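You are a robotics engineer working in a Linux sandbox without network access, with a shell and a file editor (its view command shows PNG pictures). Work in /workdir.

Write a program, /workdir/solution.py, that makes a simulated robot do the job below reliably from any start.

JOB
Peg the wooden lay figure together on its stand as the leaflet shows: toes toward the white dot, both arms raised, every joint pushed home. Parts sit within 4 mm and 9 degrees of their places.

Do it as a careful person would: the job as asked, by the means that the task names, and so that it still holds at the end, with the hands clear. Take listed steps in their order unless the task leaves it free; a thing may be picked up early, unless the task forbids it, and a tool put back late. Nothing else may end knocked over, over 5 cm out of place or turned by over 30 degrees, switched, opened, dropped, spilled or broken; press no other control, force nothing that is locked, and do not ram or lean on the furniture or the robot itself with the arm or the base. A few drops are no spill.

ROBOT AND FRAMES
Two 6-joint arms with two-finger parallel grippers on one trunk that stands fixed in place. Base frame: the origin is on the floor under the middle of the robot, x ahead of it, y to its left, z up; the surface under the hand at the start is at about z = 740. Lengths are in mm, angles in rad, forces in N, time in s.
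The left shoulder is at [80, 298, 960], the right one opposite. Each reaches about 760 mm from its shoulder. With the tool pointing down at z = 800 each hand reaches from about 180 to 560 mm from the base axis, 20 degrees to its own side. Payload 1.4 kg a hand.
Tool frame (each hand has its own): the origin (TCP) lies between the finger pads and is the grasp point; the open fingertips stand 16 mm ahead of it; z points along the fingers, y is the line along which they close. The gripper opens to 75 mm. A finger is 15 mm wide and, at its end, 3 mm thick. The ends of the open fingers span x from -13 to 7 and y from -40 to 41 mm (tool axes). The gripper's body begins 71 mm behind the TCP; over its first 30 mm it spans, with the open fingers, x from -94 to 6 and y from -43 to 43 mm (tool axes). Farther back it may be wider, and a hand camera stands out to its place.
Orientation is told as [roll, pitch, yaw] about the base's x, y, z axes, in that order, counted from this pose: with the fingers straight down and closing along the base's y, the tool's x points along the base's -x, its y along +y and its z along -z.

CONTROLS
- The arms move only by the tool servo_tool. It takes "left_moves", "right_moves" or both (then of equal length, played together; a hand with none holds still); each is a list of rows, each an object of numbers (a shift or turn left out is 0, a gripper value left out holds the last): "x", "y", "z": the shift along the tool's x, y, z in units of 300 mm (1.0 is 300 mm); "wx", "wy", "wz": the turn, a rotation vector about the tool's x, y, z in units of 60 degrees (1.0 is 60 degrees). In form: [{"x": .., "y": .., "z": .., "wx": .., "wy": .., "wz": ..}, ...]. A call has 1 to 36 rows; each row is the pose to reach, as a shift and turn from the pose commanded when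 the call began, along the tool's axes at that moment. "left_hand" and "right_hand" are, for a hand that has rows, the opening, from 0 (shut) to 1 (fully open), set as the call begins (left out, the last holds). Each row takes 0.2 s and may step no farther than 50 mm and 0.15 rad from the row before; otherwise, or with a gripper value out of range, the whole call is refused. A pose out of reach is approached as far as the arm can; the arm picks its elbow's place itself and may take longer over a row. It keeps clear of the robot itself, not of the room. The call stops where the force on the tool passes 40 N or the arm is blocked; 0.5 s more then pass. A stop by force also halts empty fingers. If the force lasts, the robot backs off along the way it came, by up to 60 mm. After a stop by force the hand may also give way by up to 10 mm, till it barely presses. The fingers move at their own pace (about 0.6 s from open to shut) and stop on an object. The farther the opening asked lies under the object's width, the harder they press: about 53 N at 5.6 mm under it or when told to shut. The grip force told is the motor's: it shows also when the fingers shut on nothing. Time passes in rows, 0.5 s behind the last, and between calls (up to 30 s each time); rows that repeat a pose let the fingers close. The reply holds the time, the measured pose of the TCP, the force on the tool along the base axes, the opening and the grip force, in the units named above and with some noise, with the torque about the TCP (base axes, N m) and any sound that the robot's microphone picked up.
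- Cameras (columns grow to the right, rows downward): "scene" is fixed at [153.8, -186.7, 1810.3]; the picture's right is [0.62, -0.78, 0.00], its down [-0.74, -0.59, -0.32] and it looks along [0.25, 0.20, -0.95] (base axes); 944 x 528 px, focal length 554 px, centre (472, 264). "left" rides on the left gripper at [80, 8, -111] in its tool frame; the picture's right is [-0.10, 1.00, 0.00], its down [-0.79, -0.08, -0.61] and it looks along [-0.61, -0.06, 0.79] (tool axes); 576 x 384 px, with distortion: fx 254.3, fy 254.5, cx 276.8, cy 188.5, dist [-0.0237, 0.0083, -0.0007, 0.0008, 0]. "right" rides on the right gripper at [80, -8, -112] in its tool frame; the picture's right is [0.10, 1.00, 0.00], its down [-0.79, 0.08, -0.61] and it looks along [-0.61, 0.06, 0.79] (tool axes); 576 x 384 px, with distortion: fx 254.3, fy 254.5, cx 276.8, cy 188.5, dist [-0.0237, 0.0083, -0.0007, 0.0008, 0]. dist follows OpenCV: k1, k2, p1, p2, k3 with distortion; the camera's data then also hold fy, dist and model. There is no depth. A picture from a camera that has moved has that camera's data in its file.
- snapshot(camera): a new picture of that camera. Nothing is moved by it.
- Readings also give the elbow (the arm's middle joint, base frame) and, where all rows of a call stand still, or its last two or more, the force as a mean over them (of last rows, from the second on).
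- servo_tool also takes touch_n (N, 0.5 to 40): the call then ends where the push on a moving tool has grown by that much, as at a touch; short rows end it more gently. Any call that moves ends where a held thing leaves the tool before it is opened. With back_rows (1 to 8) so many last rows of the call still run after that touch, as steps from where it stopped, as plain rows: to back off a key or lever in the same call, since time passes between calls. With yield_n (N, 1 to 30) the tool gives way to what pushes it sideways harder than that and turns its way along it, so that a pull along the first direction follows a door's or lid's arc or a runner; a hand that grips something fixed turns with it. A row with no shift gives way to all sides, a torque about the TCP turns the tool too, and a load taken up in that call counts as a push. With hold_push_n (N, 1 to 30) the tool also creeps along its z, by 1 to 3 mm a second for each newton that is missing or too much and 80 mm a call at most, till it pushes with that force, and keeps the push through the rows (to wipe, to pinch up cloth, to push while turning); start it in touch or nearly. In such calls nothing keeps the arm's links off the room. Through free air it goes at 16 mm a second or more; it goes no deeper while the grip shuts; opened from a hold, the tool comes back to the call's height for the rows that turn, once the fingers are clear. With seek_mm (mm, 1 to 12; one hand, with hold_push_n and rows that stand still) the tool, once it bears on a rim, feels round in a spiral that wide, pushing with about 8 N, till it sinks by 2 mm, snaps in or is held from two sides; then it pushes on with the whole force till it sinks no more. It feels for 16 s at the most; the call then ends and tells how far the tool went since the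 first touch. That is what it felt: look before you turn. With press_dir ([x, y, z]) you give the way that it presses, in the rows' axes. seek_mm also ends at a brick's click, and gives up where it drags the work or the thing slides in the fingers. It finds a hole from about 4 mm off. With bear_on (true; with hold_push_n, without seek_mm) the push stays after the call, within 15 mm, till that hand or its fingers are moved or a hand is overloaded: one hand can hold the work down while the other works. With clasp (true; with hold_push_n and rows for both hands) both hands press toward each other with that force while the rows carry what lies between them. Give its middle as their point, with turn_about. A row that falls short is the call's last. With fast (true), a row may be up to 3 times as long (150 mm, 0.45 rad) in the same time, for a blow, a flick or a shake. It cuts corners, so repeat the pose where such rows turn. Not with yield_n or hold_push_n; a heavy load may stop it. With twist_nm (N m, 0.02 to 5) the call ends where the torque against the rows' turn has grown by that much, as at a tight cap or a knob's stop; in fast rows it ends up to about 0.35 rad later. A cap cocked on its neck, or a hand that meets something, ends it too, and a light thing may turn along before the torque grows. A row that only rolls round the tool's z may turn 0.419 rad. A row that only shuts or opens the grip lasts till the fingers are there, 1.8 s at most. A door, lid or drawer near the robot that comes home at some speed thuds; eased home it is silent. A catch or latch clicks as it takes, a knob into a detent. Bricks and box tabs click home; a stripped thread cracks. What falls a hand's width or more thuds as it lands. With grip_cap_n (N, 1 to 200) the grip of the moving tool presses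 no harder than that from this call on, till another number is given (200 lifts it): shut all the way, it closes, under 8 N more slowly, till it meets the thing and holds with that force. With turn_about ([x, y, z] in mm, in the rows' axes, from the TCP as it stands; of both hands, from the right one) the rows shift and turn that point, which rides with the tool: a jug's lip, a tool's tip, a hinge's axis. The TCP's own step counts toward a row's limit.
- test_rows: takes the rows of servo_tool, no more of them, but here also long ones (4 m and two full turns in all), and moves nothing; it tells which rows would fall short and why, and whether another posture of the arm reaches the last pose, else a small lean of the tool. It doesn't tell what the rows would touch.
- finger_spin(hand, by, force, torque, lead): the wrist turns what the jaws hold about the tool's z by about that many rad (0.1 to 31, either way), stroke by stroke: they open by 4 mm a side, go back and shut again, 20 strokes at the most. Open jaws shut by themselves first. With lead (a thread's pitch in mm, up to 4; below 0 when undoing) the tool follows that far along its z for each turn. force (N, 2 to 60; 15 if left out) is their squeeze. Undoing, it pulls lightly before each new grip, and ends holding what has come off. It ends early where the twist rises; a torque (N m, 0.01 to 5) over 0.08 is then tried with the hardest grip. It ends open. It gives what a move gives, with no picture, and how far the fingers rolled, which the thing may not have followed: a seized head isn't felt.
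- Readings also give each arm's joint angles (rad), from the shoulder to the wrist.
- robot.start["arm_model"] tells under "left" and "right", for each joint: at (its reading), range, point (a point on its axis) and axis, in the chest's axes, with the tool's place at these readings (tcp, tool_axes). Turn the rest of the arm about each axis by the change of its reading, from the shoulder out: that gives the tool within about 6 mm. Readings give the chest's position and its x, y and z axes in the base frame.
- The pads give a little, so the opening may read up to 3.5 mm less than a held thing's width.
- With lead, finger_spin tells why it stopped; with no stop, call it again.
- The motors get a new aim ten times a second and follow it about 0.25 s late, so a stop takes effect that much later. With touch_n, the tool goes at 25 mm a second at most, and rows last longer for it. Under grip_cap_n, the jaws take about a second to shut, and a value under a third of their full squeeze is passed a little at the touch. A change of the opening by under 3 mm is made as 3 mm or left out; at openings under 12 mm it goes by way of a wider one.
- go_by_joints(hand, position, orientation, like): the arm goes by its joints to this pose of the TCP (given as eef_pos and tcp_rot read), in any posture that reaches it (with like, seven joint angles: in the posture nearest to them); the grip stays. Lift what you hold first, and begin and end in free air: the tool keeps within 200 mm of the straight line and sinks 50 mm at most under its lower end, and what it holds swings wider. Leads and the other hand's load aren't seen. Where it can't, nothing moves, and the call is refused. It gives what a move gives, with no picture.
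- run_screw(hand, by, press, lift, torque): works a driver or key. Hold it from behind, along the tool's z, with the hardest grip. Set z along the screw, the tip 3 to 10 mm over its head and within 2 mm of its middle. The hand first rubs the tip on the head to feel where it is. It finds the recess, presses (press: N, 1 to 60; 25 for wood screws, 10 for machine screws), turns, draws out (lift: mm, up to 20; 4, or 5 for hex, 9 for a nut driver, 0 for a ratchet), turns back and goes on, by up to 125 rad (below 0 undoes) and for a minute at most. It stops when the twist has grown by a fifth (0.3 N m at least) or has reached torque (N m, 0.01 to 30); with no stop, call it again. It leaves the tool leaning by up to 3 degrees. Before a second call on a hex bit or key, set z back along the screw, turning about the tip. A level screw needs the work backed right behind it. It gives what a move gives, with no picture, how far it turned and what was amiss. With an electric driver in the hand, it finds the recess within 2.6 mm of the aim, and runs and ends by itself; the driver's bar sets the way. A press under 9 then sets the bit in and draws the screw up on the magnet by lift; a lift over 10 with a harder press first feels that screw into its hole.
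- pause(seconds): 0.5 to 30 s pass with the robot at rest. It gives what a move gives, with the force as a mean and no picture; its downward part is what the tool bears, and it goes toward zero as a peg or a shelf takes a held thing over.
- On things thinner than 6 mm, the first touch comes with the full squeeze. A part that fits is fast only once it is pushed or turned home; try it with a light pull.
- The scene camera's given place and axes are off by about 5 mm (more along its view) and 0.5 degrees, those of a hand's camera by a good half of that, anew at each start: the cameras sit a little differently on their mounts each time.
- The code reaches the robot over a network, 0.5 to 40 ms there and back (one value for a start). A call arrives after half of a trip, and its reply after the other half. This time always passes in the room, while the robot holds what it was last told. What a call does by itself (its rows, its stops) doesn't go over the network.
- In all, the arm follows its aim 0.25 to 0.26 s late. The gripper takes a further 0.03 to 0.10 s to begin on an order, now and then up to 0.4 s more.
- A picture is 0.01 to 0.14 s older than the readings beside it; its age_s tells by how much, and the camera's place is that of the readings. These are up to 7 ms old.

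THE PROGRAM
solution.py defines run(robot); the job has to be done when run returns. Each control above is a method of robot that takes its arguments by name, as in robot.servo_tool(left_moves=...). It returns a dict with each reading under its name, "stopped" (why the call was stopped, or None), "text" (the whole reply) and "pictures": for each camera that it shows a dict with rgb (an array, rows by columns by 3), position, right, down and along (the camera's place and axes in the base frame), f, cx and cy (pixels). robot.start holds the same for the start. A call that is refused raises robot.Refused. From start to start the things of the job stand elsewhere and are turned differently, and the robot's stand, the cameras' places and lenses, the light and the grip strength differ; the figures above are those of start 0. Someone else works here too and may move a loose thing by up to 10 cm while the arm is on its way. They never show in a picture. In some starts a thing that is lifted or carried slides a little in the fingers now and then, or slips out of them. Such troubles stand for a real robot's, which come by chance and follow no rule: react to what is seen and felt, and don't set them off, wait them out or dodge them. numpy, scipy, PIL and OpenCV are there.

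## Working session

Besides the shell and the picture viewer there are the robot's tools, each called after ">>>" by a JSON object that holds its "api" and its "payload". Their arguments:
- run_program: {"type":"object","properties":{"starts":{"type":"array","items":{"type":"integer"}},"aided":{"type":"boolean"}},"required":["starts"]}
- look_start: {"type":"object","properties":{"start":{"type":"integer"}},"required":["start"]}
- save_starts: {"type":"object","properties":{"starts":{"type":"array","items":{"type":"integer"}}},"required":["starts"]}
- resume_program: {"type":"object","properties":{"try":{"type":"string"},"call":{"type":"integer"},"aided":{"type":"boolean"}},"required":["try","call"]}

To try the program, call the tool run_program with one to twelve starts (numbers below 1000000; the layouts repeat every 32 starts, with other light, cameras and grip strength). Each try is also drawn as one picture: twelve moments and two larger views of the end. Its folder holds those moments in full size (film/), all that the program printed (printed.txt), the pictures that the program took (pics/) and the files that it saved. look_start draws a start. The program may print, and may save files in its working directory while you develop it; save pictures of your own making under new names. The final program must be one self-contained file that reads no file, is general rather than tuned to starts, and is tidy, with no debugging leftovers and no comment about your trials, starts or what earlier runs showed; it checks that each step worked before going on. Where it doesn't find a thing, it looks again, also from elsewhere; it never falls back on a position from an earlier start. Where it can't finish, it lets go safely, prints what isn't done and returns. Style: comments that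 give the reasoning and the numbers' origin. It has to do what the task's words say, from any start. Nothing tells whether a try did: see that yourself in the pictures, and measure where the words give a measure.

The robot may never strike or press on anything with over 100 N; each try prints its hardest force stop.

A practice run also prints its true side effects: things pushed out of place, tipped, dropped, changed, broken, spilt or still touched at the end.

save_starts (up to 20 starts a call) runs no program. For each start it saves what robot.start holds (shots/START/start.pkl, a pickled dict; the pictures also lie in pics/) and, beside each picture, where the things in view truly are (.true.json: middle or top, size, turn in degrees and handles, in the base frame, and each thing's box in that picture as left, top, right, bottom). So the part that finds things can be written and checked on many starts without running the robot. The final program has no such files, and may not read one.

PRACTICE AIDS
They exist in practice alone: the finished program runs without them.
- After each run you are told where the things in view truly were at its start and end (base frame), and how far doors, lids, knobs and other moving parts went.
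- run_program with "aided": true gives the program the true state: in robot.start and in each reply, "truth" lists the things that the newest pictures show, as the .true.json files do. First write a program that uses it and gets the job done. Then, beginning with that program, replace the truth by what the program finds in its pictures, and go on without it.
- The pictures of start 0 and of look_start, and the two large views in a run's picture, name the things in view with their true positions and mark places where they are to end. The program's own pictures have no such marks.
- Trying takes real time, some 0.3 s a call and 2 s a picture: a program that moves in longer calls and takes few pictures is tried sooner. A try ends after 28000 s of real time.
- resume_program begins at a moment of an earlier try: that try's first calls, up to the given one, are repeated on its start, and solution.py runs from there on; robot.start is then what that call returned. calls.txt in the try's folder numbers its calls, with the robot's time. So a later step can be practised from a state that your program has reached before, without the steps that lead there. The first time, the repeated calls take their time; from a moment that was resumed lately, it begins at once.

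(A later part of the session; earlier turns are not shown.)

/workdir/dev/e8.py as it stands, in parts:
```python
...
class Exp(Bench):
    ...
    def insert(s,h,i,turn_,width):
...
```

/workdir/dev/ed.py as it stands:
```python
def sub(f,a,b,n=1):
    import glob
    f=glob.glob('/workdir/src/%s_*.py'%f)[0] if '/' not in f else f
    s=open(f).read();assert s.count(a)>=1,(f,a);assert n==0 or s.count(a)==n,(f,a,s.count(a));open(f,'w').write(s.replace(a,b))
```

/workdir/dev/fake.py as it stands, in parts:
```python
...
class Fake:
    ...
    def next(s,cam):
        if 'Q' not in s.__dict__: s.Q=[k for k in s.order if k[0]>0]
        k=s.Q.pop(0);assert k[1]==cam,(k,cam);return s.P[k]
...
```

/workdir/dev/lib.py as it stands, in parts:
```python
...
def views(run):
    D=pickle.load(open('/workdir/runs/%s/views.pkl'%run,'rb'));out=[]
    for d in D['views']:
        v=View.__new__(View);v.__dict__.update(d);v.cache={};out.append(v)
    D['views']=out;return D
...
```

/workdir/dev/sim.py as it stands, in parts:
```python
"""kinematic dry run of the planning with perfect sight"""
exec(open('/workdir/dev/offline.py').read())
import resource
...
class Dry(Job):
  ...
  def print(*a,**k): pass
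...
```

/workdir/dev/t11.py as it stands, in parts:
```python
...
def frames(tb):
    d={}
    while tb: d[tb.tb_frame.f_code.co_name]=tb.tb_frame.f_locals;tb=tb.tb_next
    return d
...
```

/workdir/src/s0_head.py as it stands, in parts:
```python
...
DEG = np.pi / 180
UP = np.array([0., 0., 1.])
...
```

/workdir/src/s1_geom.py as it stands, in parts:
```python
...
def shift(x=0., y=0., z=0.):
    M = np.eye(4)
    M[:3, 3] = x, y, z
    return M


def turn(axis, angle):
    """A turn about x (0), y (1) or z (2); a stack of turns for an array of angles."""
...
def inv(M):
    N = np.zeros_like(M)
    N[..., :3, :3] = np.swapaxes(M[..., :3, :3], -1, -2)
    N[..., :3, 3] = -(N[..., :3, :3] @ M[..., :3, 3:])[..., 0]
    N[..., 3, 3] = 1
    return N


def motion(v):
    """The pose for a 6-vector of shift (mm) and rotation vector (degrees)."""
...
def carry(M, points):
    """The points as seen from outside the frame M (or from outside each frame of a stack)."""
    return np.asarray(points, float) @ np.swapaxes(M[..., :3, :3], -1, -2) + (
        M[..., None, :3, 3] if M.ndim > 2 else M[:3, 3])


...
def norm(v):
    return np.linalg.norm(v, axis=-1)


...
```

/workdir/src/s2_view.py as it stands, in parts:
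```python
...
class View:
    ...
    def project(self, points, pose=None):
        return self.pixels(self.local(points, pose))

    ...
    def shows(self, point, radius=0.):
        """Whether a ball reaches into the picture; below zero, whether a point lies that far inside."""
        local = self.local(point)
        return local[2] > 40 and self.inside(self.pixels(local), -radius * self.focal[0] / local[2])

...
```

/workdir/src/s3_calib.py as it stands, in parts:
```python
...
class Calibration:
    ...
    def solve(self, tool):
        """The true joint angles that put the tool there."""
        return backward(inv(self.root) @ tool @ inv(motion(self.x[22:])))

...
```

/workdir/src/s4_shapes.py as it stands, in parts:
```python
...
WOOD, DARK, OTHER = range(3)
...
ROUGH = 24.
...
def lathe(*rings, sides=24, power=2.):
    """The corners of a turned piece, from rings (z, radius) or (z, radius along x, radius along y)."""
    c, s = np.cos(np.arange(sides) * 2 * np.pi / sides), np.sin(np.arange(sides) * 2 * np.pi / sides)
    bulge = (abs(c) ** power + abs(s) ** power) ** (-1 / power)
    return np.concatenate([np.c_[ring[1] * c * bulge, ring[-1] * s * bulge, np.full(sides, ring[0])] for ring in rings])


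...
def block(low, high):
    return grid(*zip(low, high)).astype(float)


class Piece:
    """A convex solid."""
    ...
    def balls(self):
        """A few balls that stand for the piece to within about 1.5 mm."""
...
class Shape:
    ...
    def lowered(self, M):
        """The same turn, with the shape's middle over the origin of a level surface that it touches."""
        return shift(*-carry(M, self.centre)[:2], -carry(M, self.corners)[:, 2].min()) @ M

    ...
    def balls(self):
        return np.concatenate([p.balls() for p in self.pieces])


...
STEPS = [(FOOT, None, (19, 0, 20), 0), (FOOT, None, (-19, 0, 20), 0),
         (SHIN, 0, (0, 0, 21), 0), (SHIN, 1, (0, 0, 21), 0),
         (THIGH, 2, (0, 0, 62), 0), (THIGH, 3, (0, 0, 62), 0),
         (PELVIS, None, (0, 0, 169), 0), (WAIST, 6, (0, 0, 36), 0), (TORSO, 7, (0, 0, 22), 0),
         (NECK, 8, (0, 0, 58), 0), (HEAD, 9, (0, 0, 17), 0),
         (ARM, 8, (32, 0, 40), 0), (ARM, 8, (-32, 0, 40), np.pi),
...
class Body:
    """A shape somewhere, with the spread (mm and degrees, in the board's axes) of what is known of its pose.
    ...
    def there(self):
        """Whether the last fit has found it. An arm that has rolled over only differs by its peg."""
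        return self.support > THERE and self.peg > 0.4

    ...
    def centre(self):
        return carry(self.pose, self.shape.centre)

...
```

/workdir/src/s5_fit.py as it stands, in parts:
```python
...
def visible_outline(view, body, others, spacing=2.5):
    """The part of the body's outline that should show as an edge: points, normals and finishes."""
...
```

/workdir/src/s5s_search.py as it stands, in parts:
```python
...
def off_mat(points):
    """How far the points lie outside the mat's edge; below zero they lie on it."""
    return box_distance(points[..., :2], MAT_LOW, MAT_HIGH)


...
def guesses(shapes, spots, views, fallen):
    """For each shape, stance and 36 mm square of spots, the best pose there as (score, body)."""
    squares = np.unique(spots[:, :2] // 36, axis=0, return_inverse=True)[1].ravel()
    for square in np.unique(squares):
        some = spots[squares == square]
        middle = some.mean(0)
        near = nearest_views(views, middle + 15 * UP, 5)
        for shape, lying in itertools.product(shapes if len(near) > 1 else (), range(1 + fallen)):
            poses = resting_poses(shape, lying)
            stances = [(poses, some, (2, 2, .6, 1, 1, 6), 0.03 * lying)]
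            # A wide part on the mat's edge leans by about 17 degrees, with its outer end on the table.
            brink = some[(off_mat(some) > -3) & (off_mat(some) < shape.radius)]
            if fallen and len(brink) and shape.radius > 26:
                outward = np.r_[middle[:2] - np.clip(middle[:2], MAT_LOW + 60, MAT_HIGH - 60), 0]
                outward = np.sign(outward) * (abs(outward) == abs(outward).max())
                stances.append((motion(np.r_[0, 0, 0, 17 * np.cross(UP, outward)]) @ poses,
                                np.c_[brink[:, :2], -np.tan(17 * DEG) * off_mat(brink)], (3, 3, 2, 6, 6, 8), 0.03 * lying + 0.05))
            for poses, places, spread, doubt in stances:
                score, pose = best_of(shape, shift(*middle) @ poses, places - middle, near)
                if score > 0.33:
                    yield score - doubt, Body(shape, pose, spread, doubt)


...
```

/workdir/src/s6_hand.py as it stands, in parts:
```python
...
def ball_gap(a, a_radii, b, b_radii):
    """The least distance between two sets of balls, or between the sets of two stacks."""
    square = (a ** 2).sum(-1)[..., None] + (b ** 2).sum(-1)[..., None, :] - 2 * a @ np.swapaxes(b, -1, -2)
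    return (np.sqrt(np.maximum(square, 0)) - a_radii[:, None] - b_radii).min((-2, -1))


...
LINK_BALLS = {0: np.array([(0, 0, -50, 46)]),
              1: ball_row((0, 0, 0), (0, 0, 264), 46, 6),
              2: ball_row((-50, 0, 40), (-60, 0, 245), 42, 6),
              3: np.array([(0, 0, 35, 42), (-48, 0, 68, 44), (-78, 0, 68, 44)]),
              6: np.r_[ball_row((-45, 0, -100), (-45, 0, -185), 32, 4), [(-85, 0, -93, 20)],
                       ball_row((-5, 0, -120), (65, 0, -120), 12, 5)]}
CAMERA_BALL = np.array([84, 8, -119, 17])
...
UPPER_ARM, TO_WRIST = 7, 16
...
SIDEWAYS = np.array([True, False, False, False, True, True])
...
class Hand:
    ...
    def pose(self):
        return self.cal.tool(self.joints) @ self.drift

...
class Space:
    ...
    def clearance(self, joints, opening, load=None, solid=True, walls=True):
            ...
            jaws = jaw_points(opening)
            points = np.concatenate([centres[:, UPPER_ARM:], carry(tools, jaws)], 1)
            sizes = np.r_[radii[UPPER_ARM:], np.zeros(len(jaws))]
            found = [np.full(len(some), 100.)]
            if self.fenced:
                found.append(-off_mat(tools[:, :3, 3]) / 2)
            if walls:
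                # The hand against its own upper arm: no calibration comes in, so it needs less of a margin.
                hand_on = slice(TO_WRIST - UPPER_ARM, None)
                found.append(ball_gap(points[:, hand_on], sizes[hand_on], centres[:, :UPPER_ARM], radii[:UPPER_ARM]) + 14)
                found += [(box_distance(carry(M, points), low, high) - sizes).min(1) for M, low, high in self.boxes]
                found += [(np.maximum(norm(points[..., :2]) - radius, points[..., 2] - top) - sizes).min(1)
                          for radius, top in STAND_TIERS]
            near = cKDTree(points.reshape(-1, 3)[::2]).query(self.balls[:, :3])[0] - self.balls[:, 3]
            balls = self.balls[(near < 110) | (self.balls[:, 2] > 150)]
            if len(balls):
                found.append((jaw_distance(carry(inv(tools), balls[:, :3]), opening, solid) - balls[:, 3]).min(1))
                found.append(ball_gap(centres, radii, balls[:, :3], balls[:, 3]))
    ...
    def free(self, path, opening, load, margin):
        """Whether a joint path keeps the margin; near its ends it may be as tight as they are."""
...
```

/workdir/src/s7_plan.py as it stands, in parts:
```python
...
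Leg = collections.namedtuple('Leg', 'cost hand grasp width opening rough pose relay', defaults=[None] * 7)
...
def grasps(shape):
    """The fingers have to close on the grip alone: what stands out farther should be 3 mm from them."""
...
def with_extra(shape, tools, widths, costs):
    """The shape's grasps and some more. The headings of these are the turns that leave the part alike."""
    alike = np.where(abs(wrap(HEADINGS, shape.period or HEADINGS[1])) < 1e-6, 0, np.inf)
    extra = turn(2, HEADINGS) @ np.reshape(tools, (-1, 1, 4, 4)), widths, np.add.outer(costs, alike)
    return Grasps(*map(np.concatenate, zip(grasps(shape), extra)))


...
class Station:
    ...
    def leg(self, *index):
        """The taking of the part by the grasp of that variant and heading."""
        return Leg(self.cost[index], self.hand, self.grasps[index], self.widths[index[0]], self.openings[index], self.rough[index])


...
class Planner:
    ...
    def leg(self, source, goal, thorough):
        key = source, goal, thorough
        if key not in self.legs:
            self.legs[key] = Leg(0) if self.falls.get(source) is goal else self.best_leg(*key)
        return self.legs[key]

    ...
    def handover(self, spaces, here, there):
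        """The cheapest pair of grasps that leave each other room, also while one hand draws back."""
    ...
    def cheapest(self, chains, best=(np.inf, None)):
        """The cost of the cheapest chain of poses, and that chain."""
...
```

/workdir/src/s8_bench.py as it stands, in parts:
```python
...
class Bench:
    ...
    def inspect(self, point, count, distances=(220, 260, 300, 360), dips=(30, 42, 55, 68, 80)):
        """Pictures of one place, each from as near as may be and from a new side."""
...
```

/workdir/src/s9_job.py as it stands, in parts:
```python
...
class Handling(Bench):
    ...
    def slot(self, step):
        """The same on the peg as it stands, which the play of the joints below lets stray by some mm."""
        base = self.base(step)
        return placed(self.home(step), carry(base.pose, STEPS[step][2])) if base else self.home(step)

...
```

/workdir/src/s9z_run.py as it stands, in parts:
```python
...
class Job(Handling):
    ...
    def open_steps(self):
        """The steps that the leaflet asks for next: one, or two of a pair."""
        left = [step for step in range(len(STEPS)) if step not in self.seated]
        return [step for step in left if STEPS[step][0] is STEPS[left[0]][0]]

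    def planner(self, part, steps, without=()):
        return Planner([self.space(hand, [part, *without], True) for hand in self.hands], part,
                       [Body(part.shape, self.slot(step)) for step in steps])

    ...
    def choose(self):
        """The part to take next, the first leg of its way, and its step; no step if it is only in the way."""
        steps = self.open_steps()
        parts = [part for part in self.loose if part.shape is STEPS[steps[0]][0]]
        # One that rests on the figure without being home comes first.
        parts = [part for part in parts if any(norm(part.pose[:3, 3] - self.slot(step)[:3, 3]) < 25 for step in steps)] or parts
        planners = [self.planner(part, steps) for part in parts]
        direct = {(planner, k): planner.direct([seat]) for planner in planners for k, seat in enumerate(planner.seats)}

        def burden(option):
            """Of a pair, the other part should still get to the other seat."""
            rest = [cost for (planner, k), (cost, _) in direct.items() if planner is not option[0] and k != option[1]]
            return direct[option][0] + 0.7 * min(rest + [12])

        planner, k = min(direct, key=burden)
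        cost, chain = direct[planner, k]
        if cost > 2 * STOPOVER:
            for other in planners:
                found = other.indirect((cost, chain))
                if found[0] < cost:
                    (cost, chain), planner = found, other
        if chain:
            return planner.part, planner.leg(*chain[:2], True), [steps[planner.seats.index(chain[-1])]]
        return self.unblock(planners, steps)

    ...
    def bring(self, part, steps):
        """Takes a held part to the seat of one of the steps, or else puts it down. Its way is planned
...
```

```bash
cd /workdir; rm -r src; cp -r dev/src_old7 src; sed -i "s/'s5_'/'s5'/; s/'s9_'/'s9'/" /tmp/e1.py; python3 /tmp/e1.py; awk 'length>120{print FILENAME":"FNR": "$0}' src/*.py; cat src/s1_geom.py src/s2_view.py src/s3_calib.py | grep -n -i "trial\|start [0-9]\|run [0-9]\|seen in\|earlier" ; cat dev/sum.py; cat dev/rec.py dev/state.py | head -70
```

```text
src/s4_shapes.py:79:     corners = np.concatenate([block((-r, -r, h), (r, r, h))[::2] for h, r in rings]) if square else lathe(*rings, sides=12)
src/s5s_search.py:6: SIGHTS = Rotation.from_euler('yz', np.c_[np.arccos(np.linspace(-.9975, .9975, 400)), np.arange(400) * 2.39996]).as_matrix()
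src/s5s_search.py:193:     near = [view for view in views if view.shows(point, -12) and not view.covered[tuple(view.project(point)[::-1].astype(int))]]
src/s5s_search.py:213:                                 np.c_[brink[:, :2], -np.tan(17 * DEG) * off_mat(brink)], (3, 3, 2, 6, 6, 8), 0.03 * lying + 0.05))
src/s6_hand.py:174:         balls = [(frames[k], b) for k, b in LINK_BALLS.items()] + [(frames[6], CAMERA_BALL[None] * [1, self.side, 1, 1])]
src/s6_hand.py:325:                 found.append(ball_gap(points[:, hand_on], sizes[hand_on], centres[:, :UPPER_ARM], radii[:UPPER_ARM]) + 14)
src/s6_hand.py:396:                     n = next((n for n in range(len(rest))[:0:-1] if self.free([path[-1], rest[n]], opening, load, margin)), 0)
src/s7_plan.py:54:         return np.array([held[y > y.max() - 0.7].mean(0) for y in (-held[:, 1], held[:, 1])]) if len(held) else np.zeros((2, 3))
src/s7_plan.py:101:             cost = cost + 0.1 * np.maximum(70 - side * (carry(tools, [(0, 0, -170)])[:, 0] - seat)[:, :2] @ [way[1], -way[0]], 0)
src/s7_plan.py:104:                               ((tools[:, :3, :3] - failed[:3, :3]) ** 2).sum((1, 2)) / 0.3) for failed in self.hand.failed)
src/s7_plan.py:105:         self.cost[usable] = np.where((room > 0.04) & (failures < 2.5), cost + 6 * np.maximum(0.3 - room, 0) + 7 * failures, np.inf)
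src/s7_plan.py:145:         return Leg(self.cost[index], self.hand, self.grasps[index], self.widths[index[0]], self.openings[index], self.rough[index])
src/s7_plan.py:218:             self.choice = with_extra(part.shape, [inv(self.holder.hold)], [self.holder.width + 1.5], [ROUGH * self.holder.rough])
src/s7_plan.py:291:                 best = min(best, self.handover(spaces, here, there) if thorough else Leg(bound), key=lambda leg: leg.cost)
src/s7_plan.py:313:                     relay = Leg(0, there.hand, pair[1], widths[1][j], openings[1], False, there.body.pose @ turn(2, -turns[j]))
src/s7_plan.py:346:         best = self.cheapest([(self.part, a, seat) for place in self.stopovers for a in place for seat in self.seats], best)
src/s7_plan.py:353:                 short, rest = (Body(shape, shift(*place[0].centre[:2]) @ turn(2, yaw) @ shape.lowered(M)) for M in poses)
src/s9_job.py:66:         near = [body for body in self.figure if body is not part and norm(body.centre - part.centre) < body.shape.radius + 130]
src/s9_job.py:67:         pictures, rest = [*views.values(), *earlier], self.loose + [body for body in self.figure if body not in near + [part]]
src/s9_job.py:201:         seen = [carry(body.pose, visible_outline(view, body, [part] + self.figure + self.loose)[0]) for body in [part] + near]
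src/s9_job.py:304:         way = np.where(SIDEWAYS, np.where(hand.reading[6:] < 0, -1, 1), np.sign(np.subtract(*hand.cal.solve(tools[1::-1]))))
src/s9z_run.py:46:         parts = [part for part in parts if any(norm(part.pose[:3, 3] - self.slot(step)[:3, 3]) < 25 for step in steps)] or parts
src/s9z_run.py:104:         views = [view for z in np.arange(top - 50, 0, -170) for view in self.inspect(z * UP, 3, (230, 270, 310), (5, 20, 35))]
src/s9z_run.py:126:             self.bring(held[0], [step for step in self.open_steps() if STEPS[step][0] is held[0].shape and not self.in_doubt])
src/s9z_run.py:129:         elif len(self.missing) > self.unfound or all(part.shape is not STEPS[self.open_steps()[0]][0] for part in self.loose):
import sys,re,glob
# one line per pick/seat; with -q only what is unusual
quiet='-q' in sys.argv
for run in [r for a in sys.argv[1:] if a!='-q' for r in sorted(glob.glob('/workdir/runs/%s'%(a if '_' in a else a+'_*')))]:
    print('==',run.split('/')[-1]);line='';tries=0
    def out():
        global line,tries
        if line and (not quiet or tries>1 or 'not taken' in line or 'hand over' in line): print(line)
        line='';tries=0
    for l in open(run+'/out.txt'):
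        l=re.sub(r'\s+',' ',l).replace('[ ','[').replace(' ]',']').replace('. ',' ').replace('.]',']').strip()
        if l.startswith('PICK'):
            out();m=re.match(r'PICK (\w+).* (left|right) .*pitch (-?\d+) w (\d+).*call (\d+)',l);line='%s %s%s p%s w%s'%(m[5],m[1][:5],m[2][0].upper(),m[3],m[4])
        elif l.startswith('width'): line+=' '+l.replace('width ','=').replace('hold ','')
        elif l.startswith('SEAT'): line+=' S%s:'%l.split()[1];first=True
        elif l.startswith('e '):
            v=[float(x) for x in re.match(r'e \[(.*?)\]',l)[1].split()]
            if first: first=False;tries=1;continue
            line+=(' 2nd' if '2nd' in l else '')+(' %.1f,%.1f,%.0f'%tuple(v[:3]) if 'F' in l else ' | %.1f,%.1f,%.1f'%tuple(v[:3]));tries+=.15
            tries=tries if line.count(',')>12 else 1
        elif l.startswith(('put down','hand over','not taken')): line+=' '+l[:(9 if l[0]!='n' else 60)]
        elif l.startswith(('TROUBLE','END','STOCK','Trace','AUDIT','LAY','FORCED')) or 'Error' in l:
            tries+=2*l.startswith('TROUBLE');out();print(l[:260])
    out()
import pickle,time
LOG=[]
class Rec:
    """records every call"""
    def __init__(s,robot):
        s._r=robot;s.start=robot.start;s.Refused=robot.Refused;s.n=0;s.tag='';LOG.append(dict(kind='start',r=robot.start))
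    def __getattr__(s,name):
        def call(**kw):
            t=time.time();r=getattr(s._r,name)(**kw);s.n+=1;s.last=r
            LOG.append(dict(kind=name,kw=kw,r={k:v for k,v in r.items() if k!="pictures"},n=s.n,real=time.time()-t,tag=s.tag));return r
        return call
def save(): pickle.dump(LOG,open('log.pkl','wb'))
OUT=open('out.txt','w')
def say(*a): print(*a,file=OUT,flush=True)
np.set_printoptions(precision=2,suppress=True,linewidth=170)
def extra(r): return [l for l in r['text'].split('\n') if not l.startswith(('clock','left_','right_','chest','stops so','left joints','right joints'))]
import io
class _P(pickle.Pickler):
    def persistent_id(s,o):
        if isinstance(o,Rec): return ('robot',)
        if isinstance(o,Shape): return ('jaws',)+o.key if o.name=='gripper' else ('shape',o.name)
        if isinstance(o,type) and o.__name__ in globals() and globals()[o.__name__] is o and o.__module__ not in('numpy','builtins') and not o.__module__.startswith('scipy'): return ('class',o.__name__)
    def reducer_override(s,o):
        if isinstance(o,(Bench,Hand,Calibration,Body,View)):
            d=dict(o.__dict__)
            if isinstance(o,View): d['cache']={}
            return (copyreg._reconstructor,(type(o),object,None),d)
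        return NotImplemented
import copyreg
def dump(obj,name):
    with open(name,'wb') as f: _P(f).dump(obj)
def undump(name,robot):
    class U(pickle.Unpickler):
        def persistent_load(s,p):
            if p[0]=='robot': return robot
            if p[0]=='jaws': return jaw_shape(*p[1:])
            if p[0]=='shape': return {x.name:x for x in SHAPES+[STAND]}[p[1]]
            return globals()[p[1]]
    return U(open(name,'rb')).load()

_js=jaw_shape
def jaw_shape(*k):
    x=_js(*k);x.key=k;return x
```

```bash
cd /workdir; cat > /tmp/e2.py <<'EOF'
import sys;sys.path.insert(0,'/workdir/dev')
from ed import sub
sub('s4','''    corners = np.concatenate([block((-r, -r, h), (r, r, h))[::2] for h, r in rings]) if square else lathe(*rings, sides=12)
    return Piece(corners + [x, 0, z], DARK)''','''    if square:
        return Piece(np.concatenate([block((-r, -r, h), (r, r, h))[::2] for h, r in rings]) + [x, 0, z], DARK)
    return Piece(lathe(*rings, sides=12) + [x, 0, z], DARK)''')
sub('s5s','''SIGHTS = Rotation.from_euler('yz', np.c_[np.arccos(np.linspace(-.9975, .9975, 400)), np.arange(400) * 2.39996]).as_matrix()''',
'''GOLDEN_ANGLE = np.pi * (3 - np.sqrt(5))
SIGHTS = Rotation.from_euler('yz', np.c_[np.arccos(np.linspace(-.9975, .9975, 400)),
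                                         np.arange(400) * GOLDEN_ANGLE]).as_matrix()''')
sub('s5s','''    near = [view for view in views if view.shows(point, -12) and not view.covered[tuple(view.project(point)[::-1].astype(int))]]''',
'''    near = [view for view in views
            if view.shows(point, -12) and not view.covered[tuple(view.project(point)[::-1].astype(int))]]''')
sub('s5s','''                stances.append((motion(np.r_[0, 0, 0, 17 * np.cross(UP, outward)]) @ poses,
                                np.c_[brink[:, :2], -np.tan(17 * DEG) * off_mat(brink)], (3, 3, 2, 6, 6, 8), 0.03 * lying + 0.05))''',
'''                stances.append((motion(np.r_[0, 0, 0, 17 * np.cross(UP, outward)]) @ poses,
                                np.c_[brink[:, :2], -np.tan(17 * DEG) * off_mat(brink)],
                                (3, 3, 2, 6, 6, 8), 0.03 * lying + 0.05))''')
sub('s6','''        balls = [(frames[k], b) for k, b in LINK_BALLS.items()] + [(frames[6], CAMERA_BALL[None] * [1, self.side, 1, 1])]''',
'''        balls = [(frames[k], b) for k, b in LINK_BALLS.items()]
        balls.append((frames[6], CAMERA_BALL[None] * [1, self.side, 1, 1]))''')
sub('s6','''                hand_on = slice(TO_WRIST - UPPER_ARM, None)
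                found.append(ball_gap(points[:, hand_on], sizes[hand_on], centres[:, :UPPER_ARM], radii[:UPPER_ARM]) + 14)''',
'''                wrist_on, upper = slice(TO_WRIST - UPPER_ARM, None), slice(UPPER_ARM)
                found.append(ball_gap(points[:, wrist_on], sizes[wrist_on], centres[:, upper], radii[upper]) + 14)''')
sub('s6','''                    n = next((n for n in range(len(rest))[:0:-1] if self.free([path[-1], rest[n]], opening, load, margin)), 0)''',
'''                    n = next((n for n in range(len(rest))[:0:-1]
                              if self.free([path[-1], rest[n]], opening, load, margin)), 0)''')
sub('s7','''        return np.array([held[y > y.max() - 0.7].mean(0) for y in (-held[:, 1], held[:, 1])]) if len(held) else np.zeros((2, 3))''',
'''        if not len(held):
            return np.zeros((2, 3))
        return np.array([held[y > y.max() - 0.7].mean(0) for y in (-held[:, 1], held[:, 1])])''')
sub('s7','''            cost = cost + 0.1 * np.maximum(70 - side * (carry(tools, [(0, 0, -170)])[:, 0] - seat)[:, :2] @ [way[1], -way[0]], 0)''',
'''            wrist = (carry(tools, [(0, 0, -170)])[:, 0] - seat)[:, :2]
            cost = cost + 0.1 * np.maximum(70 - side * wrist @ [way[1], -way[0]], 0)''')
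sub('s7','''                              ((tools[:, :3, :3] - failed[:3, :3]) ** 2).sum((1, 2)) / 0.3) for failed in self.hand.failed)
        self.cost[usable] = np.where((room > 0.04) & (failures < 2.5), cost + 6 * np.maximum(0.3 - room, 0) + 7 * failures, np.inf)''',
'''                              ((tools[:, :3, :3] - failed[:3, :3]) ** 2).sum((1, 2)) / 0.3)
                       for failed in self.hand.failed)
        cost = cost + 6 * np.maximum(0.3 - room, 0) + 7 * failures
        self.cost[usable] = np.where((room > 0.04) & (failures < 2.5), cost, np.inf)''')
sub('s7','''        return Leg(self.cost[index], self.hand, self.grasps[index], self.widths[index[0]], self.openings[index], self.rough[index])''',
'''        return Leg(self.cost[index], self.hand, self.grasps[index], self.widths[index[0]],
                   self.openings[index], self.rough[index])''')
sub('s7','''            self.choice = with_extra(part.shape, [inv(self.holder.hold)], [self.holder.width + 1.5], [ROUGH * self.holder.rough])''',
'''            hand = self.holder
            self.choice = with_extra(part.shape, [inv(hand.hold)], [hand.width + 1.5], [ROUGH * hand.rough])''')
sub('s7','''                best = min(best, self.handover(spaces, here, there) if thorough else Leg(bound), key=lambda leg: leg.cost)''',
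'''                passed = self.handover(spaces, here, there) if thorough else Leg(bound)
                best = min(best, passed, key=lambda leg: leg.cost)''')
sub('s7','''                    relay = Leg(0, there.hand, pair[1], widths[1][j], openings[1], False, there.body.pose @ turn(2, -turns[j]))''',
'''                    goal = there.body.pose @ turn(2, -turns[j])
                    relay = Leg(0, there.hand, pair[1], widths[1][j], openings[1], False, goal)''')
sub('s7','''        best = self.cheapest([(self.part, a, seat) for place in self.stopovers for a in place for seat in self.seats], best)''',
'''        best = self.cheapest([(self.part, a, seat) for place in self.stopovers
                              for a in place for seat in self.seats], best)''')
sub('s7','''                short, rest = (Body(shape, shift(*place[0].centre[:2]) @ turn(2, yaw) @ shape.lowered(M)) for M in poses)''',
'''                spot = shift(*place[0].centre[:2]) @ turn(2, yaw)
                short, rest = (Body(shape, spot @ shape.lowered(M)) for M in poses)''')
sub('s9','''        near = [body for body in self.figure if body is not part and norm(body.centre - part.centre) < body.shape.radius + 130]
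        pictures, rest = [*views.values(), *earlier], self.loose + [body for body in self.figure if body not in near + [part]]''',
'''        near = [body for body in self.figure
                if body is not part and norm(body.centre - part.centre) < body.shape.radius + 130]
        rest = self.loose + [body for body in self.figure if body not in near + [part]]
        pictures = [*views.values(), *earlier]''')
sub('s9','''        seen = [carry(body.pose, visible_outline(view, body, [part] + self.figure + self.loose)[0]) for body in [part] + near]''',
'''        everything = [part] + self.figure + self.loose
        seen = [carry(body.pose, visible_outline(view, body, everything)[0]) for body in [part] + near]''')
sub('s9','''        way = np.where(SIDEWAYS, np.where(hand.reading[6:] < 0, -1, 1), np.sign(np.subtract(*hand.cal.solve(tools[1::-1]))))''',
'''        # Each joint comes up to its place the way that it will go on down the peg, or else the way that it leans.
        above, down = hand.cal.solve(tools[:2])
        way = np.where(SIDEWAYS, np.where(hand.reading[6:] < 0, -1, 1), np.sign(down - above))''')
sub('s9z','''        parts = [part for part in parts if any(norm(part.pose[:3, 3] - self.slot(step)[:3, 3]) < 25 for step in steps)] or parts''',
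'''        seats = np.array([self.slot(step)[:3, 3] for step in steps])
        parts = [part for part in parts if norm(part.pose[:3, 3] - seats).min() < 25] or parts''')
sub('s9z','''        views = [view for z in np.arange(top - 50, 0, -170) for view in self.inspect(z * UP, 3, (230, 270, 310), (5, 20, 35))]''',
'''        views = [view for z in np.arange(top - 50, 0, -170)
                 for view in self.inspect(z * UP, 3, (230, 270, 310), (5, 20, 35))]''')
sub('s9z','''            self.bring(held[0], [step for step in self.open_steps() if STEPS[step][0] is held[0].shape and not self.in_doubt])''',
'''            steps = [step for step in self.open_steps() if STEPS[step][0] is held[0].shape]
            self.bring(held[0], [] if self.in_doubt else steps)''')
sub('s9z','''        elif len(self.missing) > self.unfound or all(part.shape is not STEPS[self.open_steps()[0]][0] for part in self.loose):''',
'''        elif len(self.missing) > self.unfound or not self.parts_for(self.open_steps()):''')
sub('s9z','''        parts = [part for part in self.loose if part.shape is STEPS[steps[0]][0]]
''','''        parts = self.parts_for(steps)
''')
sub('s9z','''    def planner(self''','''    def parts_for(self, steps):
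        return [part for part in self.loose if part.shape is STEPS[steps[0]][0]]

    def planner(self''')
EOF
python3 /tmp/e2.py; awk 'length>120{print FILENAME":"FNR": "$0}' src/*.py; cat src/s1_geom.py src/s2_view.py src/s3_calib.py; cat > /tmp/unused.py <<'EOF'
import ast,glob,re,collections
s=''.join(open(f).read() for f in sorted(glob.glob('/workdir/src/s*.py')));t=ast.parse(s)
L=collections.Counter();S=set()
for n in ast.walk(t):
    if isinstance(n,ast.Name): (L.update([n.id]) if isinstance(n.ctx,ast.Load) else S.add(n.id))
    elif isinstance(n,ast.Attribute): (L.update([n.attr]) if isinstance(n.ctx,ast.Load) else S.add(n.attr))
    elif isinstance(n,(ast.FunctionDef,ast.ClassDef)): S.add(n.name)
    elif isinstance(n,ast.alias): S.add(n.asname or n.name)
print('unused',sorted(x for x in S if not L[x]))
for f in ast.walk(t):
    if isinstance(f,ast.FunctionDef):
        ld={n.id for n in ast.walk(f) if isinstance(n,ast.Name) and isinstance(n.ctx,ast.Load)}
        st={n.id for n in ast.walk(f) if isinstance(n,ast.Name) and isinstance(n.ctx,ast.Store)}|{a.arg for a in f.args.args}
        if st-ld-{'_','self'}: print(f.name,st-ld-{'_','self'})
EOF
python3 /tmp/unused.py
```

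```text
# ---------------------------------------------------------------------------------------------
# Poses (4 x 4, also in stacks) and the arm's nominal kinematics
# ---------------------------------------------------------------------------------------------

def shift(x=0., y=0., z=0.):
    M = np.eye(4)
    M[:3, 3] = x, y, z
    return M


def turn(axis, angle):
    """A turn about x (0), y (1) or z (2); a stack of turns for an array of angles."""
    angle = np.asarray(angle, float)
    M = np.zeros(angle.shape + (4, 4))
    i, j = (axis + 1) % 3, (axis + 2) % 3
    M[..., 3, 3] = M[..., axis, axis] = 1
    M[..., i, i] = M[..., j, j] = np.cos(angle)
    M[..., j, i] = np.sin(angle)
    M[..., i, j] = -M[..., j, i]
    return M


def inv(M):
    N = np.zeros_like(M)
    N[..., :3, :3] = np.swapaxes(M[..., :3, :3], -1, -2)
    N[..., :3, 3] = -(N[..., :3, :3] @ M[..., :3, 3:])[..., 0]
    N[..., 3, 3] = 1
    return N


def motion(v):
    """The pose for a 6-vector of shift (mm) and rotation vector (degrees)."""
    v = np.asarray(v, float)
    M = np.zeros(v.shape[:-1] + (4, 4))
    M[..., :3, :3] = Rotation.from_rotvec(v[..., 3:] * DEG).as_matrix()
    M[..., :3, 3] = v[..., :3]
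    M[..., 3, 3] = 1
    return M


def gap(A, B):
    """The 6-vector that leads from A to B in A's axes: B = A @ motion(gap(A, B))."""
    D = inv(A) @ B
    return np.concatenate([D[..., :3, 3], Rotation.from_matrix(D[..., :3, :3]).as_rotvec() / DEG], -1)


def carry(M, points):
    """The points as seen from outside the frame M (or from outside each frame of a stack)."""
    return np.asarray(points, float) @ np.swapaxes(M[..., :3, :3], -1, -2) + (
        M[..., None, :3, 3] if M.ndim > 2 else M[:3, 3])


def placed(M, position):
    M = M.copy()
    M[..., :3, 3] = position
    return M


def norm(v):
    return np.linalg.norm(v, axis=-1)


def unit(v):
    return v / np.maximum(norm(v), 1e-9)[..., None]


def wrap(angle, period=2 * np.pi):
    return (angle + period / 2) % period - period / 2


def grid(*axes):
    return np.stack(np.meshgrid(*axes, indexing='ij'), -1).reshape(-1, len(axes))


def box_distance(points, low, high):
    outside = np.maximum(low - points, points - high)
    return norm(np.maximum(outside, 0)) + np.minimum(outside.max(-1), 0)


def skew(v):
    return np.cross(np.eye(3), v[..., None, :])


def tool_axes(heading, pitch, roll=0.):
    """The tool leaning by pitch from straight down toward heading, then rolled about the fingers."""
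    return turn(2, heading) @ turn(1, np.pi - np.asarray(pitch)) @ turn(2, roll)


# The chain of robot.start["arm_model"], turned back to zero readings: (axis, offset to the joint).
# Both arms are alike once the left one's first, fifth and sixth readings are negated.
CHAIN = ((2, (0, 0, 0)), (1, (20, 0, 0)), (1, (0, 0, 264)), (1, (-60, 0, 245)), (0, (0, 0, 74)), (2, (0, 0, 0)))
WRIST_TO_TCP = np.array([44, 0, 166.3])
JOINT_LOW = np.array([-2.5, -1.536, 0.035, -1.536, -1.536, -2.059])
JOINT_HIGH = np.array([2.5, 2.059, 3.054, 1.536, 1.536, 2.059])
STRAIGHT_ELBOW = np.arctan2(60, 245)
SIDE = {'left': 1, 'right': -1}


def link_frames(q):
    """The frames of the six joints and of the tool, from the arm's root."""
    frames, M = [], np.eye(4)
    for j, (axis, offset) in enumerate(CHAIN):
        M = M @ shift(*offset) @ turn(axis, q[..., j])
        frames.append(M)
    return frames + [M @ shift(*WRIST_TO_TCP)]


def forward(q):
    return link_frames(q)[-1]


def backward(M):
    """The elbow-up joints for a tool pose; out of reach the elbow comes out straight."""
    wrist = M[..., :3, 3] - M[..., :3, :3] @ WRIST_TO_TCP
    q1 = np.arctan2(wrist[..., 1], wrist[..., 0])
    R = turn(2, -q1) @ M
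    q5 = -np.arcsin(np.clip(R[..., 1, 2], -1, 1))
    pitch = np.arctan2(R[..., 0, 2], R[..., 2, 2]) % (2 * np.pi)
    R = turn(0, -q5) @ turn(1, -pitch) @ R
    out = np.hypot(wrist[..., 0], wrist[..., 1]) - 20 - 74 * np.sin(pitch)
    up = wrist[..., 2] - 74 * np.cos(pitch)
    upper, fore = 264, np.hypot(60, 245)
    bend = np.arccos(np.clip((out ** 2 + up ** 2 - upper ** 2 - fore ** 2) / (2 * upper * fore), -1, 1))
    q2 = np.arctan2(out, up) - np.arctan2(fore * np.sin(bend), upper + fore * np.cos(bend))
    q3 = bend + STRAIGHT_ELBOW
    return np.stack([q1, q2, q3, pitch - q2 - q3, q5, np.arctan2(R[..., 1, 0], R[..., 0, 0])], -1)


def slack(q):
    """How far (rad) the nearest joint is from its stop; a nearly straight elbow counts as a stop."""
    room = np.minimum(q - JOINT_LOW, JOINT_HIGH - q).min(-1)
    return np.minimum(room, (q[..., 2] - STRAIGHT_ELBOW - 0.2) / 2)


def jacobian(q, point=None):
    """Shift (mm) of a point of the tool and turn (rad) per rad of each joint, in the root's axes."""
    frames = link_frames(q)
    point = frames[-1][..., :3, 3] if point is None else point
    axes = [F[..., :3, axis] for F, (axis, _) in zip(frames, CHAIN)]
    return np.stack([np.concatenate([np.cross(a, point - F[..., :3, 3]), a], -1)
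                     for a, F in zip(axes, frames)], -1)


def weight_torque(q):
    """Roughly what each joint carries (N m); the calibration finds how far that bends it."""
    frames = link_frames(q)
    torque = np.zeros(q.shape)
    for last, centre, kg in ((1, (0, 0, 130), 1.2), (2, (-50, 0, 120), 1.), (4, (0, 0, 0), .7), (5, (0, 0, 90), .7)):
        point = (frames[last] @ np.r_[centre, 1.])[..., :3]
        for j in range(1, last + 1):
            lever = np.cross(point - frames[j][..., :3, 3], -UP)
            torque[..., j] += 0.00981 * kg * (lever * frames[j][..., :3, CHAIN[j][0]]).sum(-1)
    return torque


def nominal_mount(side):
    """The hand camera (right, down, along) in the tool frame, as the robot's data give it."""
    along = unit(np.array([-0.609, -0.0595 * side, 0.791]))
    right = unit(np.cross(along, UP))
    M = shift(80, 7.85 * side, -111)
    M[:3, :3] = np.c_[right, np.cross(along, right), along]
    return M


# ---------------------------------------------------------------------------------------------
# Pictures
# ---------------------------------------------------------------------------------------------

def sample(image, uv):
    """The image between its pixels, at an array (n, m, 2) of places."""
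    uv = uv.astype(np.float32)
    return cv2.remap(image, uv[..., 0], uv[..., 1], cv2.INTER_LINEAR, borderMode=cv2.BORDER_REPLICATE)


class View:
    """One picture with its lens, the camera's pose in the board frame and that pose's covariance."""

    def __init__(self, picture):
        self.rgb = np.asarray(picture['rgb'])
        self.size = np.array(self.rgb.shape[1::-1])
        self.focal = np.array([picture['f'], picture.get('fy', picture['f'])], float)
        self.centre = np.array([picture['cx'], picture['cy']], float)
        self.dist = np.array(picture.get('dist', np.zeros(5)), float)
        left, _, right = np.linalg.svd(np.c_[picture['right'], picture['down'], picture['along']])
        self.told = shift(*picture['position'])
        self.told[:3, :3] = left @ right
        self.pose, self.cov = self.told, np.eye(6)
        self.hand = self.reading = None
        self.own_jaws, self.other_jaws = [], []
        self.cache = {}

    def local(self, points, pose=None):
        pose = self.pose if pose is None else pose
        return (np.asarray(points, float) - pose[:3, 3]) @ pose[:3, :3]

    def pixels(self, local):
        flat = local[..., :2] / np.maximum(local[..., 2:], 1.)
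        x, y = flat[..., 0], flat[..., 1]
        k1, k2, p1, p2, _ = self.dist
        r2 = np.minimum(x * x + y * y, 3.)
        gain = 1 + k1 * r2 + k2 * r2 * r2
        bent = np.stack([x * gain + 2 * p1 * x * y + p2 * (r2 + 2 * x * x),
                         y * gain + 2 * p2 * x * y + p1 * (r2 + 2 * y * y)], -1)
        return bent * self.focal + self.centre

    def project(self, points, pose=None):
        return self.pixels(self.local(points, pose))

    def inside(self, uv, border=0):
        return ((uv >= border) & (uv <= self.size - 1 - border)).all(-1)

    def shows(self, point, radius=0.):
        """Whether a ball reaches into the picture; below zero, whether a point lies that far inside."""
        local = self.local(point)
        return local[2] > 40 and self.inside(self.pixels(local), -radius * self.focal[0] / local[2])

    def rays(self, uv):
        K = np.array([[self.focal[0], 0, self.centre[0]], [0, self.focal[1], self.centre[1]], [0, 0, 1]])
        flat = cv2.undistortPoints(np.asarray(uv, float).reshape(-1, 1, 2), K, self.dist).reshape(-1, 2)
        return np.c_[flat, np.ones(len(flat))] @ self.pose[:3, :3].T

    def on_level(self, uv, z):
        """Where the pixels' rays meet the height z; very far away where they don't."""
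        rays, eye = self.rays(uv), self.pose[:3, 3]
        return eye + rays * ((z - eye[2]) / np.minimum(rays[:, 2], -1e-3))[:, None]

    def flow(self, local):
        """Pixels (n, 2, 3) by which points move per mm along the camera's axes."""
        J = np.zeros((len(local), 2, 3))
        J[:, 0, 0], J[:, 1, 1] = self.focal
        J[:, :, 2] = -self.focal * local[:, :2] / local[:, 2:]
        return J / local[:, 2, None, None]

    def own_flow(self, local):
        """Pixels (n, 2, 6) by which points move per mm and degree of the camera's own motion."""
        J = self.flow(local)
        return np.concatenate([-J, J @ skew(local) * DEG], -1)

    @property
    def screens(self):
        """The grippers that hide things; the camera's own one moves with it."""
        return [Body(jaws.shape, self.pose @ jaws.pose) for jaws in self.own_jaws] + self.other_jaws

    @property
    def smooth(self):
        if 'smooth' not in self.cache:
            self.cache['smooth'] = cv2.GaussianBlur(self.rgb.astype(np.float32), (0, 0), 0.7)
        return self.cache['smooth']

    @property
    def warmth(self):
        """Red over blue: about 0.2 on wood, 0 on grey and white, -0.1 on the mat."""
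        return warmth(self.smooth)


def warmth(rgb):
    return (rgb[..., 0] - rgb[..., 2]) / (rgb.sum(-1) + 15)


# ---------------------------------------------------------------------------------------------
# Calibration: where each hand and its camera truly are
# ---------------------------------------------------------------------------------------------

# The board as measured in pictures: a 760 x 320 mat, 11 mm thick, with its pins' middles 3.3 mm up.
MAT_LOW, MAT_HIGH, TABLE_Z = np.array([-220., -380.]), np.array([100., 380.]), -11.
PINS = np.array([(x, y, 3.3) for x, ys in ((45, (300,)), (50, (210, 140, -140, -210, -280)),
                                           (-50, (290, 140, -140, -230)), (-145, (140, -140)),
                                           (-155, (290, 220, 45, -50, -250))) for y in ys])

# The edges of the left hand's open fingers in its tool frame (the right hand mirrors them), each
# run with the finger on the same side. They are the mean of many camera mountings.
FINGER_EDGES = [np.array(edge) for edge in (
    [(6, -57.8, -42.7), (6, -55.5, -37.1), (6, -52.9, -31.0), (6, -50.1, -24.4), (6, -47.1, -17.1),
     (6, -44.1, -8.6), (6, -42.2, 2.3), (6, -39.9, 14.6)],
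    [(3.1, -37.5, 16.5), (-7.2, -37.5, 14.8), (-13.8, -37.5, 7.5), (-19.9, -37.5, -0.2),
     (-25.3, -37.5, -8.2), (-30.5, -37.5, -15.9), (-35.4, -37.5, -23.3), (-40.1, -37.5, -30.5)],
    [(-30.6, 37.5, -21.8), (-26.4, 37.5, -14.8), (-22.2, 37.5, -7.4), (-17.7, 37.5, 0.2),
     (-12.0, 37.5, 7.0), (-6.0, 37.5, 13.8), (3.9, 37.5, 14.4)],
    [(6, 40.2, 14.8), (6, 43.1, -0.4), (6, 45.6, -13.0), (6, 49.5, -22.3), (6, 52.9, -30.5),
     (6, 56.0, -37.8), (6, 58.7, -44.3), (6, 60.5, -50.8), (6, 60.7, -57.3)])]


def peak_offset(strength, offsets):
    """Where along each row the strength peaks, by a parabola through the top three, and how high."""
    k = np.clip(strength.argmax(1), 1, len(offsets) - 2)
    a, b, c = (strength[np.arange(len(k)), k + i] for i in (-1, 0, 1))
    step = np.clip(0.5 * (a - c) / np.minimum(a - 2 * b + c, -1e-9), -1, 1)
    return offsets[k] + step * (offsets[1] - offsets[0]), b


def fit_mount(view, side):
    """How far (6-vector in the tool frame) the camera sits off its mount, from the open fingers."""
    points = np.concatenate(FINGER_EDGES) * [1, side, 1]
    ahead = points + 0.01 * np.concatenate([np.gradient(e, axis=0) for e in FINGER_EDGES]) * [1, side, 1]
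    grey = view.smooth.mean(2)

    def edges(x):
        camera = motion(x) @ nominal_mount(side)
        uv = view.project(points, camera)
        along = unit(view.project(ahead, camera) - uv)
        flow = np.stack([view.project(points, motion(x + d) @ nominal_mount(side)) - uv for d in np.eye(6)], -1)
        return uv, side * np.c_[along[:, 1], -along[:, 0]], flow

    uv, normal, flow = edges(np.zeros(6))
    shifts = grid(*[np.arange(-10, 10.1)] * 3)
    moved = uv + np.einsum('nij,gj->gni', flow[..., :3], shifts)
    out, on = sample(grey, moved + 2 * normal), sample(grey, moved - 2 * normal)
    contrast = np.clip((out - on) / (out + on + 10), -.3, .3).mean(1) - 2e-4 * (shifts ** 2).sum(1)
    x = np.r_[shifts[contrast.argmax()], 0, 0, 0]
    prior = 1 / np.array([3, 3, 3, .3, .3, .3]) ** 2
    offsets = np.arange(-3, 3.01, .5)
    for _ in range(5):
        uv, normal, flow = edges(x)
        profile = sample(grey, uv[:, None] + offsets[:, None] * normal[:, None])
        miss, strength = peak_offset(profile[:, 2:] - profile[:, :-2], offsets[1:-1])
        weight = (strength > 5) / (0.3 ** 2 + miss ** 2)
        J = np.einsum('ni,nij->nj', normal, flow)
        x = x + np.linalg.solve(J.T * weight @ J + np.diag(prior), J.T @ (weight * miss) - prior * x)
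    return x if np.mean((strength > 5) & (abs(miss) < .6)) > .6 else None


def pin_blobs(view):
    """The middles of small warm spots with nothing but mat around them."""
    warm = view.warmth
    around = cv2.medianBlur(np.clip(warm * 400 + 128, 0, 255).astype(np.uint8), 31)
    rise = warm - (around.astype(np.float32) - 128) / 400
    count, _, boxes, middles = cv2.connectedComponentsWithStats((rise > 0.055).astype(np.uint8))
    depths = view.local(view.on_level(middles, PINS[0, 2]))[:, 2]
    found = []
    for (x, y, w, h, area), depth in zip(boxes[1:], depths[1:]):
        width = np.sqrt(4 * area / np.pi) * depth / view.focal[0]
        if area < 4 or not 4 < width < 13 or max(w, h) > 2.2 * min(w, h) or \
                not view.inside(np.array([(x, y), (x + w, y + h)]), 3).all():
            continue
        box = np.s_[y - 3:y + h + 3, x - 3:x + w + 3]
        rim = np.ones((h + 6, w + 6), bool)
        rim[1:-1, 1:-1] = False
        light = view.smooth[box].sum(2)[rim]
        top = rise[box].max()
        if top < 0.09 or np.percentile(warm[box][rim], 90) > warm[box].max() - 0.1 or \
                np.median(warm[box][rim]) > 0.02 or light.min() < 0.35 * np.median(light):
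            continue
        weight = np.clip(rise[box] / top - 0.25, 0, 0.5)
        rows, columns = np.mgrid[box]
        found.append(np.array([(weight * columns).sum(), (weight * rows).sum()]) / weight.sum())
    return np.array(found).reshape(-1, 2)


def pose_from_points(view, points, uv, start, noise):
    """The camera pose that fits known points and the view's own pose, with the points' evidence.

    Evidence is (pose, H, b): a step d from that pose costs d'Hd - 2b'd."""
    pose, prior = start, np.linalg.inv(view.cov)
    for _ in range(6):
        local = view.local(points, pose)
        miss = uv - view.pixels(local)
        weight = np.repeat(1 / (noise ** 2 + 0.25 * (miss ** 2).sum(1)), 2)
        J = view.own_flow(local).reshape(-1, 6)
        H, b = J.T * weight @ J, J.T @ (weight * miss.ravel())
        evidence = (pose, H, b)
        pose = pose @ motion(np.linalg.solve(H + prior, b + prior @ gap(pose, view.pose)))
    return pose, evidence


def match_pins(view, least):
    """The pins' evidence on the camera's pose, or None where fewer than least of them agree."""
    blobs = pin_blobs(view)
    if len(blobs) < least:
        return None
    seen = view.on_level(blobs, PINS[0, 2]) @ [1, 1j, 0]
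    pins = PINS @ [1, 1j, 0]
    # Each pair of spots, taken for each pair of pins, gives a turn, a scale and a shift on the mat.
    i, j = np.triu_indices(len(seen), 1)
    k, m = np.nonzero(1 - np.eye(len(pins)))
    factor = (pins[k] - pins[m]) / (seen[i] - seen[j])[:, None]
    a, b = np.nonzero((abs(np.log(abs(factor))) < 0.2) & (abs(np.angle(factor)) < 0.5))
    mapped = (seen - seen[i[a], None]) * factor[a, b, None] + pins[k[b], None]
    reach = 10 + 4 * np.sqrt(np.trace(view.cov[:3, :3])) + 25 * np.sqrt(np.trace(view.cov[3:, 3:]))
    mapped = np.concatenate([seen[None], mapped[np.median(abs(mapped - seen), 1) < reach]])
    distance = abs(mapped[..., None] - pins)
    votes = np.exp(-(distance.min(2) / 10) ** 2).sum(1)
    best, most, tried = None, least - 1, set()
    for guess in np.argsort(-votes)[:40]:
        which, close = distance[guess].argmin(1), distance[guess].min(1) < 14
        key = tuple(np.where(close, which, -1))
        if key in tried or len(tried) > 5:
            continue
        tried.add(key)
        pose = view.pose
        for tolerance in (5, 2.5, 1.2):
            if close.sum() < least:
                break
            pose, evidence = pose_from_points(view, PINS[which[close]], blobs[close], pose, 0.25)
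            miss, which = cKDTree(view.project(PINS, pose)).query(blobs)
            close = miss < tolerance
        else:
            step = gap(view.pose, pose)
            if close.sum() > most and step @ np.linalg.solve(view.cov, step) < 60:
                best, most = evidence, close.sum()
    return best


class Calibration:
    """Turns an arm's readings into true poses in the board frame, fitted to all its pictures so far.

    The 28 numbers (mm and degrees): the root's pose, an offset for each joint, the sag of four
    joints per N m, the play of each joint, and a last correction at the tool. A reading is the six
    motor angles and, for each joint, the side (-1 to 1) of its play that the motor leans on."""

    # The board may stand anywhere before the robot; the rest follows the robot's description.
    MEAN = np.r_[np.zeros(12), 0, 0, .5, .5, .15, .02, .02, .05, .12, .12, np.zeros(6)]
    SPREAD = np.r_[150, 150, 6, .7, .7, 12, 1, 2, 2, 2.5, 2.5, 2.5, .12, .15, .7, .7,
                   .08, .04, .04, .06, .08, .08, 1.5, 1.5, 1.5, .3, .3, .3]
    # What no model explains from one picture to the next, per joint in degrees.
    SCATTER = np.array([.12, .05, .05, .08, .13, .13])

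    def __init__(self, side):
        self.side = side
        self.first_root = shift(60 - 520, 300 * side - 50, 960 - 751)
        self.x, self.cov = self.MEAN.copy(), np.diag(self.SPREAD ** 2)
        self.mount = nominal_mount(side)
        self.mount_fits, self.evidence = [], []

    @property
    def play(self):
        return np.maximum(self.x[16:22], 0.02) * DEG

    @property
    def root(self):
        return self.first_root @ motion(self.x[:6])

    def bend(self, q, x=None):
        """True joint angles less the motors', play aside."""
        x = self.x if x is None else x
        return (x[6:12] + np.r_[0, x[12:16], 0] * weight_torque(q)) * DEG

    def joints(self, reading, x=None):
        x = self.x if x is None else x
        q, lean = reading[..., :6], reading[..., 6:]
        return q + self.bend(q, x) - x[16:22] * DEG * lean

    def tool(self, joints, x=None):
        x = self.x if x is None else x
        return self.first_root @ motion(x[:6]) @ forward(joints) @ motion(x[22:])

    def solve(self, tool):
        """The true joint angles that put the tool there."""
        return backward(inv(self.root) @ tool @ inv(motion(self.x[22:])))

    def cameras(self, readings):
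        """The camera poses, their change with the 28 numbers, and their scatter."""
        joints = self.joints(readings)
        poses = self.tool(joints) @ self.mount
        slopes = [gap(poses, self.tool(self.joints(readings, x), x) @ self.mount)
                  for x in self.x + 0.01 * np.eye(len(self.x))]
        wobble = np.stack([gap(poses, self.tool(joints + d) @ self.mount) for d in np.diag(self.SCATTER * DEG)], -1)
        scatter = wobble @ np.swapaxes(wobble, -1, -2) + np.diag(np.r_[[.2] * 3, [.03] * 3] ** 2)
        return poses, np.stack(slopes, -1) / 0.01, scatter

    def place(self, view):
        poses, slopes, scatter = self.cameras(view.reading[None])
        view.pose, view.cov = poses[0], slopes[0] @ self.cov @ slopes[0].T + scatter[0]

    def learn_mount(self, view):
        fit = fit_mount(view, self.side)
        if fit is not None:
            self.mount_fits.append(fit)
            self.mount = motion(np.median(self.mount_fits, 0)) @ nominal_mount(self.side)

    def learn(self, reading, evidence):
        self.evidence.append((reading,) + evidence)
        readings, poses, H, b = map(np.array, zip(*self.evidence))
        prior = 1 / self.SPREAD ** 2
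        for _ in range(6):
            model, J, scatter = self.cameras(readings)
            soften = np.linalg.inv(np.eye(6) + H @ scatter)
            weight = soften @ H
            pull = (soften @ (b[..., None] - H @ gap(poses, model)[..., None]))[..., 0]
            # A picture that the rest contradict counts less; the newest one has not been fitted yet.
            surprise = np.einsum('ni,nij,nj->n', pull, np.linalg.pinv(weight, 1e-7, hermitian=True), pull)
            trust = 1 / (1 + surprise / max(15, np.median(surprise)))
            if len(trust) < 6:
                trust[:] = 1
            information = np.einsum('n,nik,nij,njl->kl', trust, J, weight, J, optimize=True) + np.diag(prior)
            step = np.linalg.solve(information, np.einsum('n,nik,ni->k', trust, J, pull) - prior * (self.x - self.MEAN))
            self.x = self.x + step
            if abs(step).max() < 0.05:
                break
        self.cov = np.linalg.inv(information)


def apply_evidence(view, evidence):
    """Moves the view to the pose that its evidence and its present pose agree on."""
    pose, H, b = evidence
    prior = np.linalg.inv(view.cov)
    view.cov = np.linalg.inv(H + prior)
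    view.pose = pose @ motion(view.cov @ (b + prior @ gap(pose, view.pose)))


unused ['SHAPES', '_', 'force']
pin_blobs {'count'}
push_home {'k'}
```

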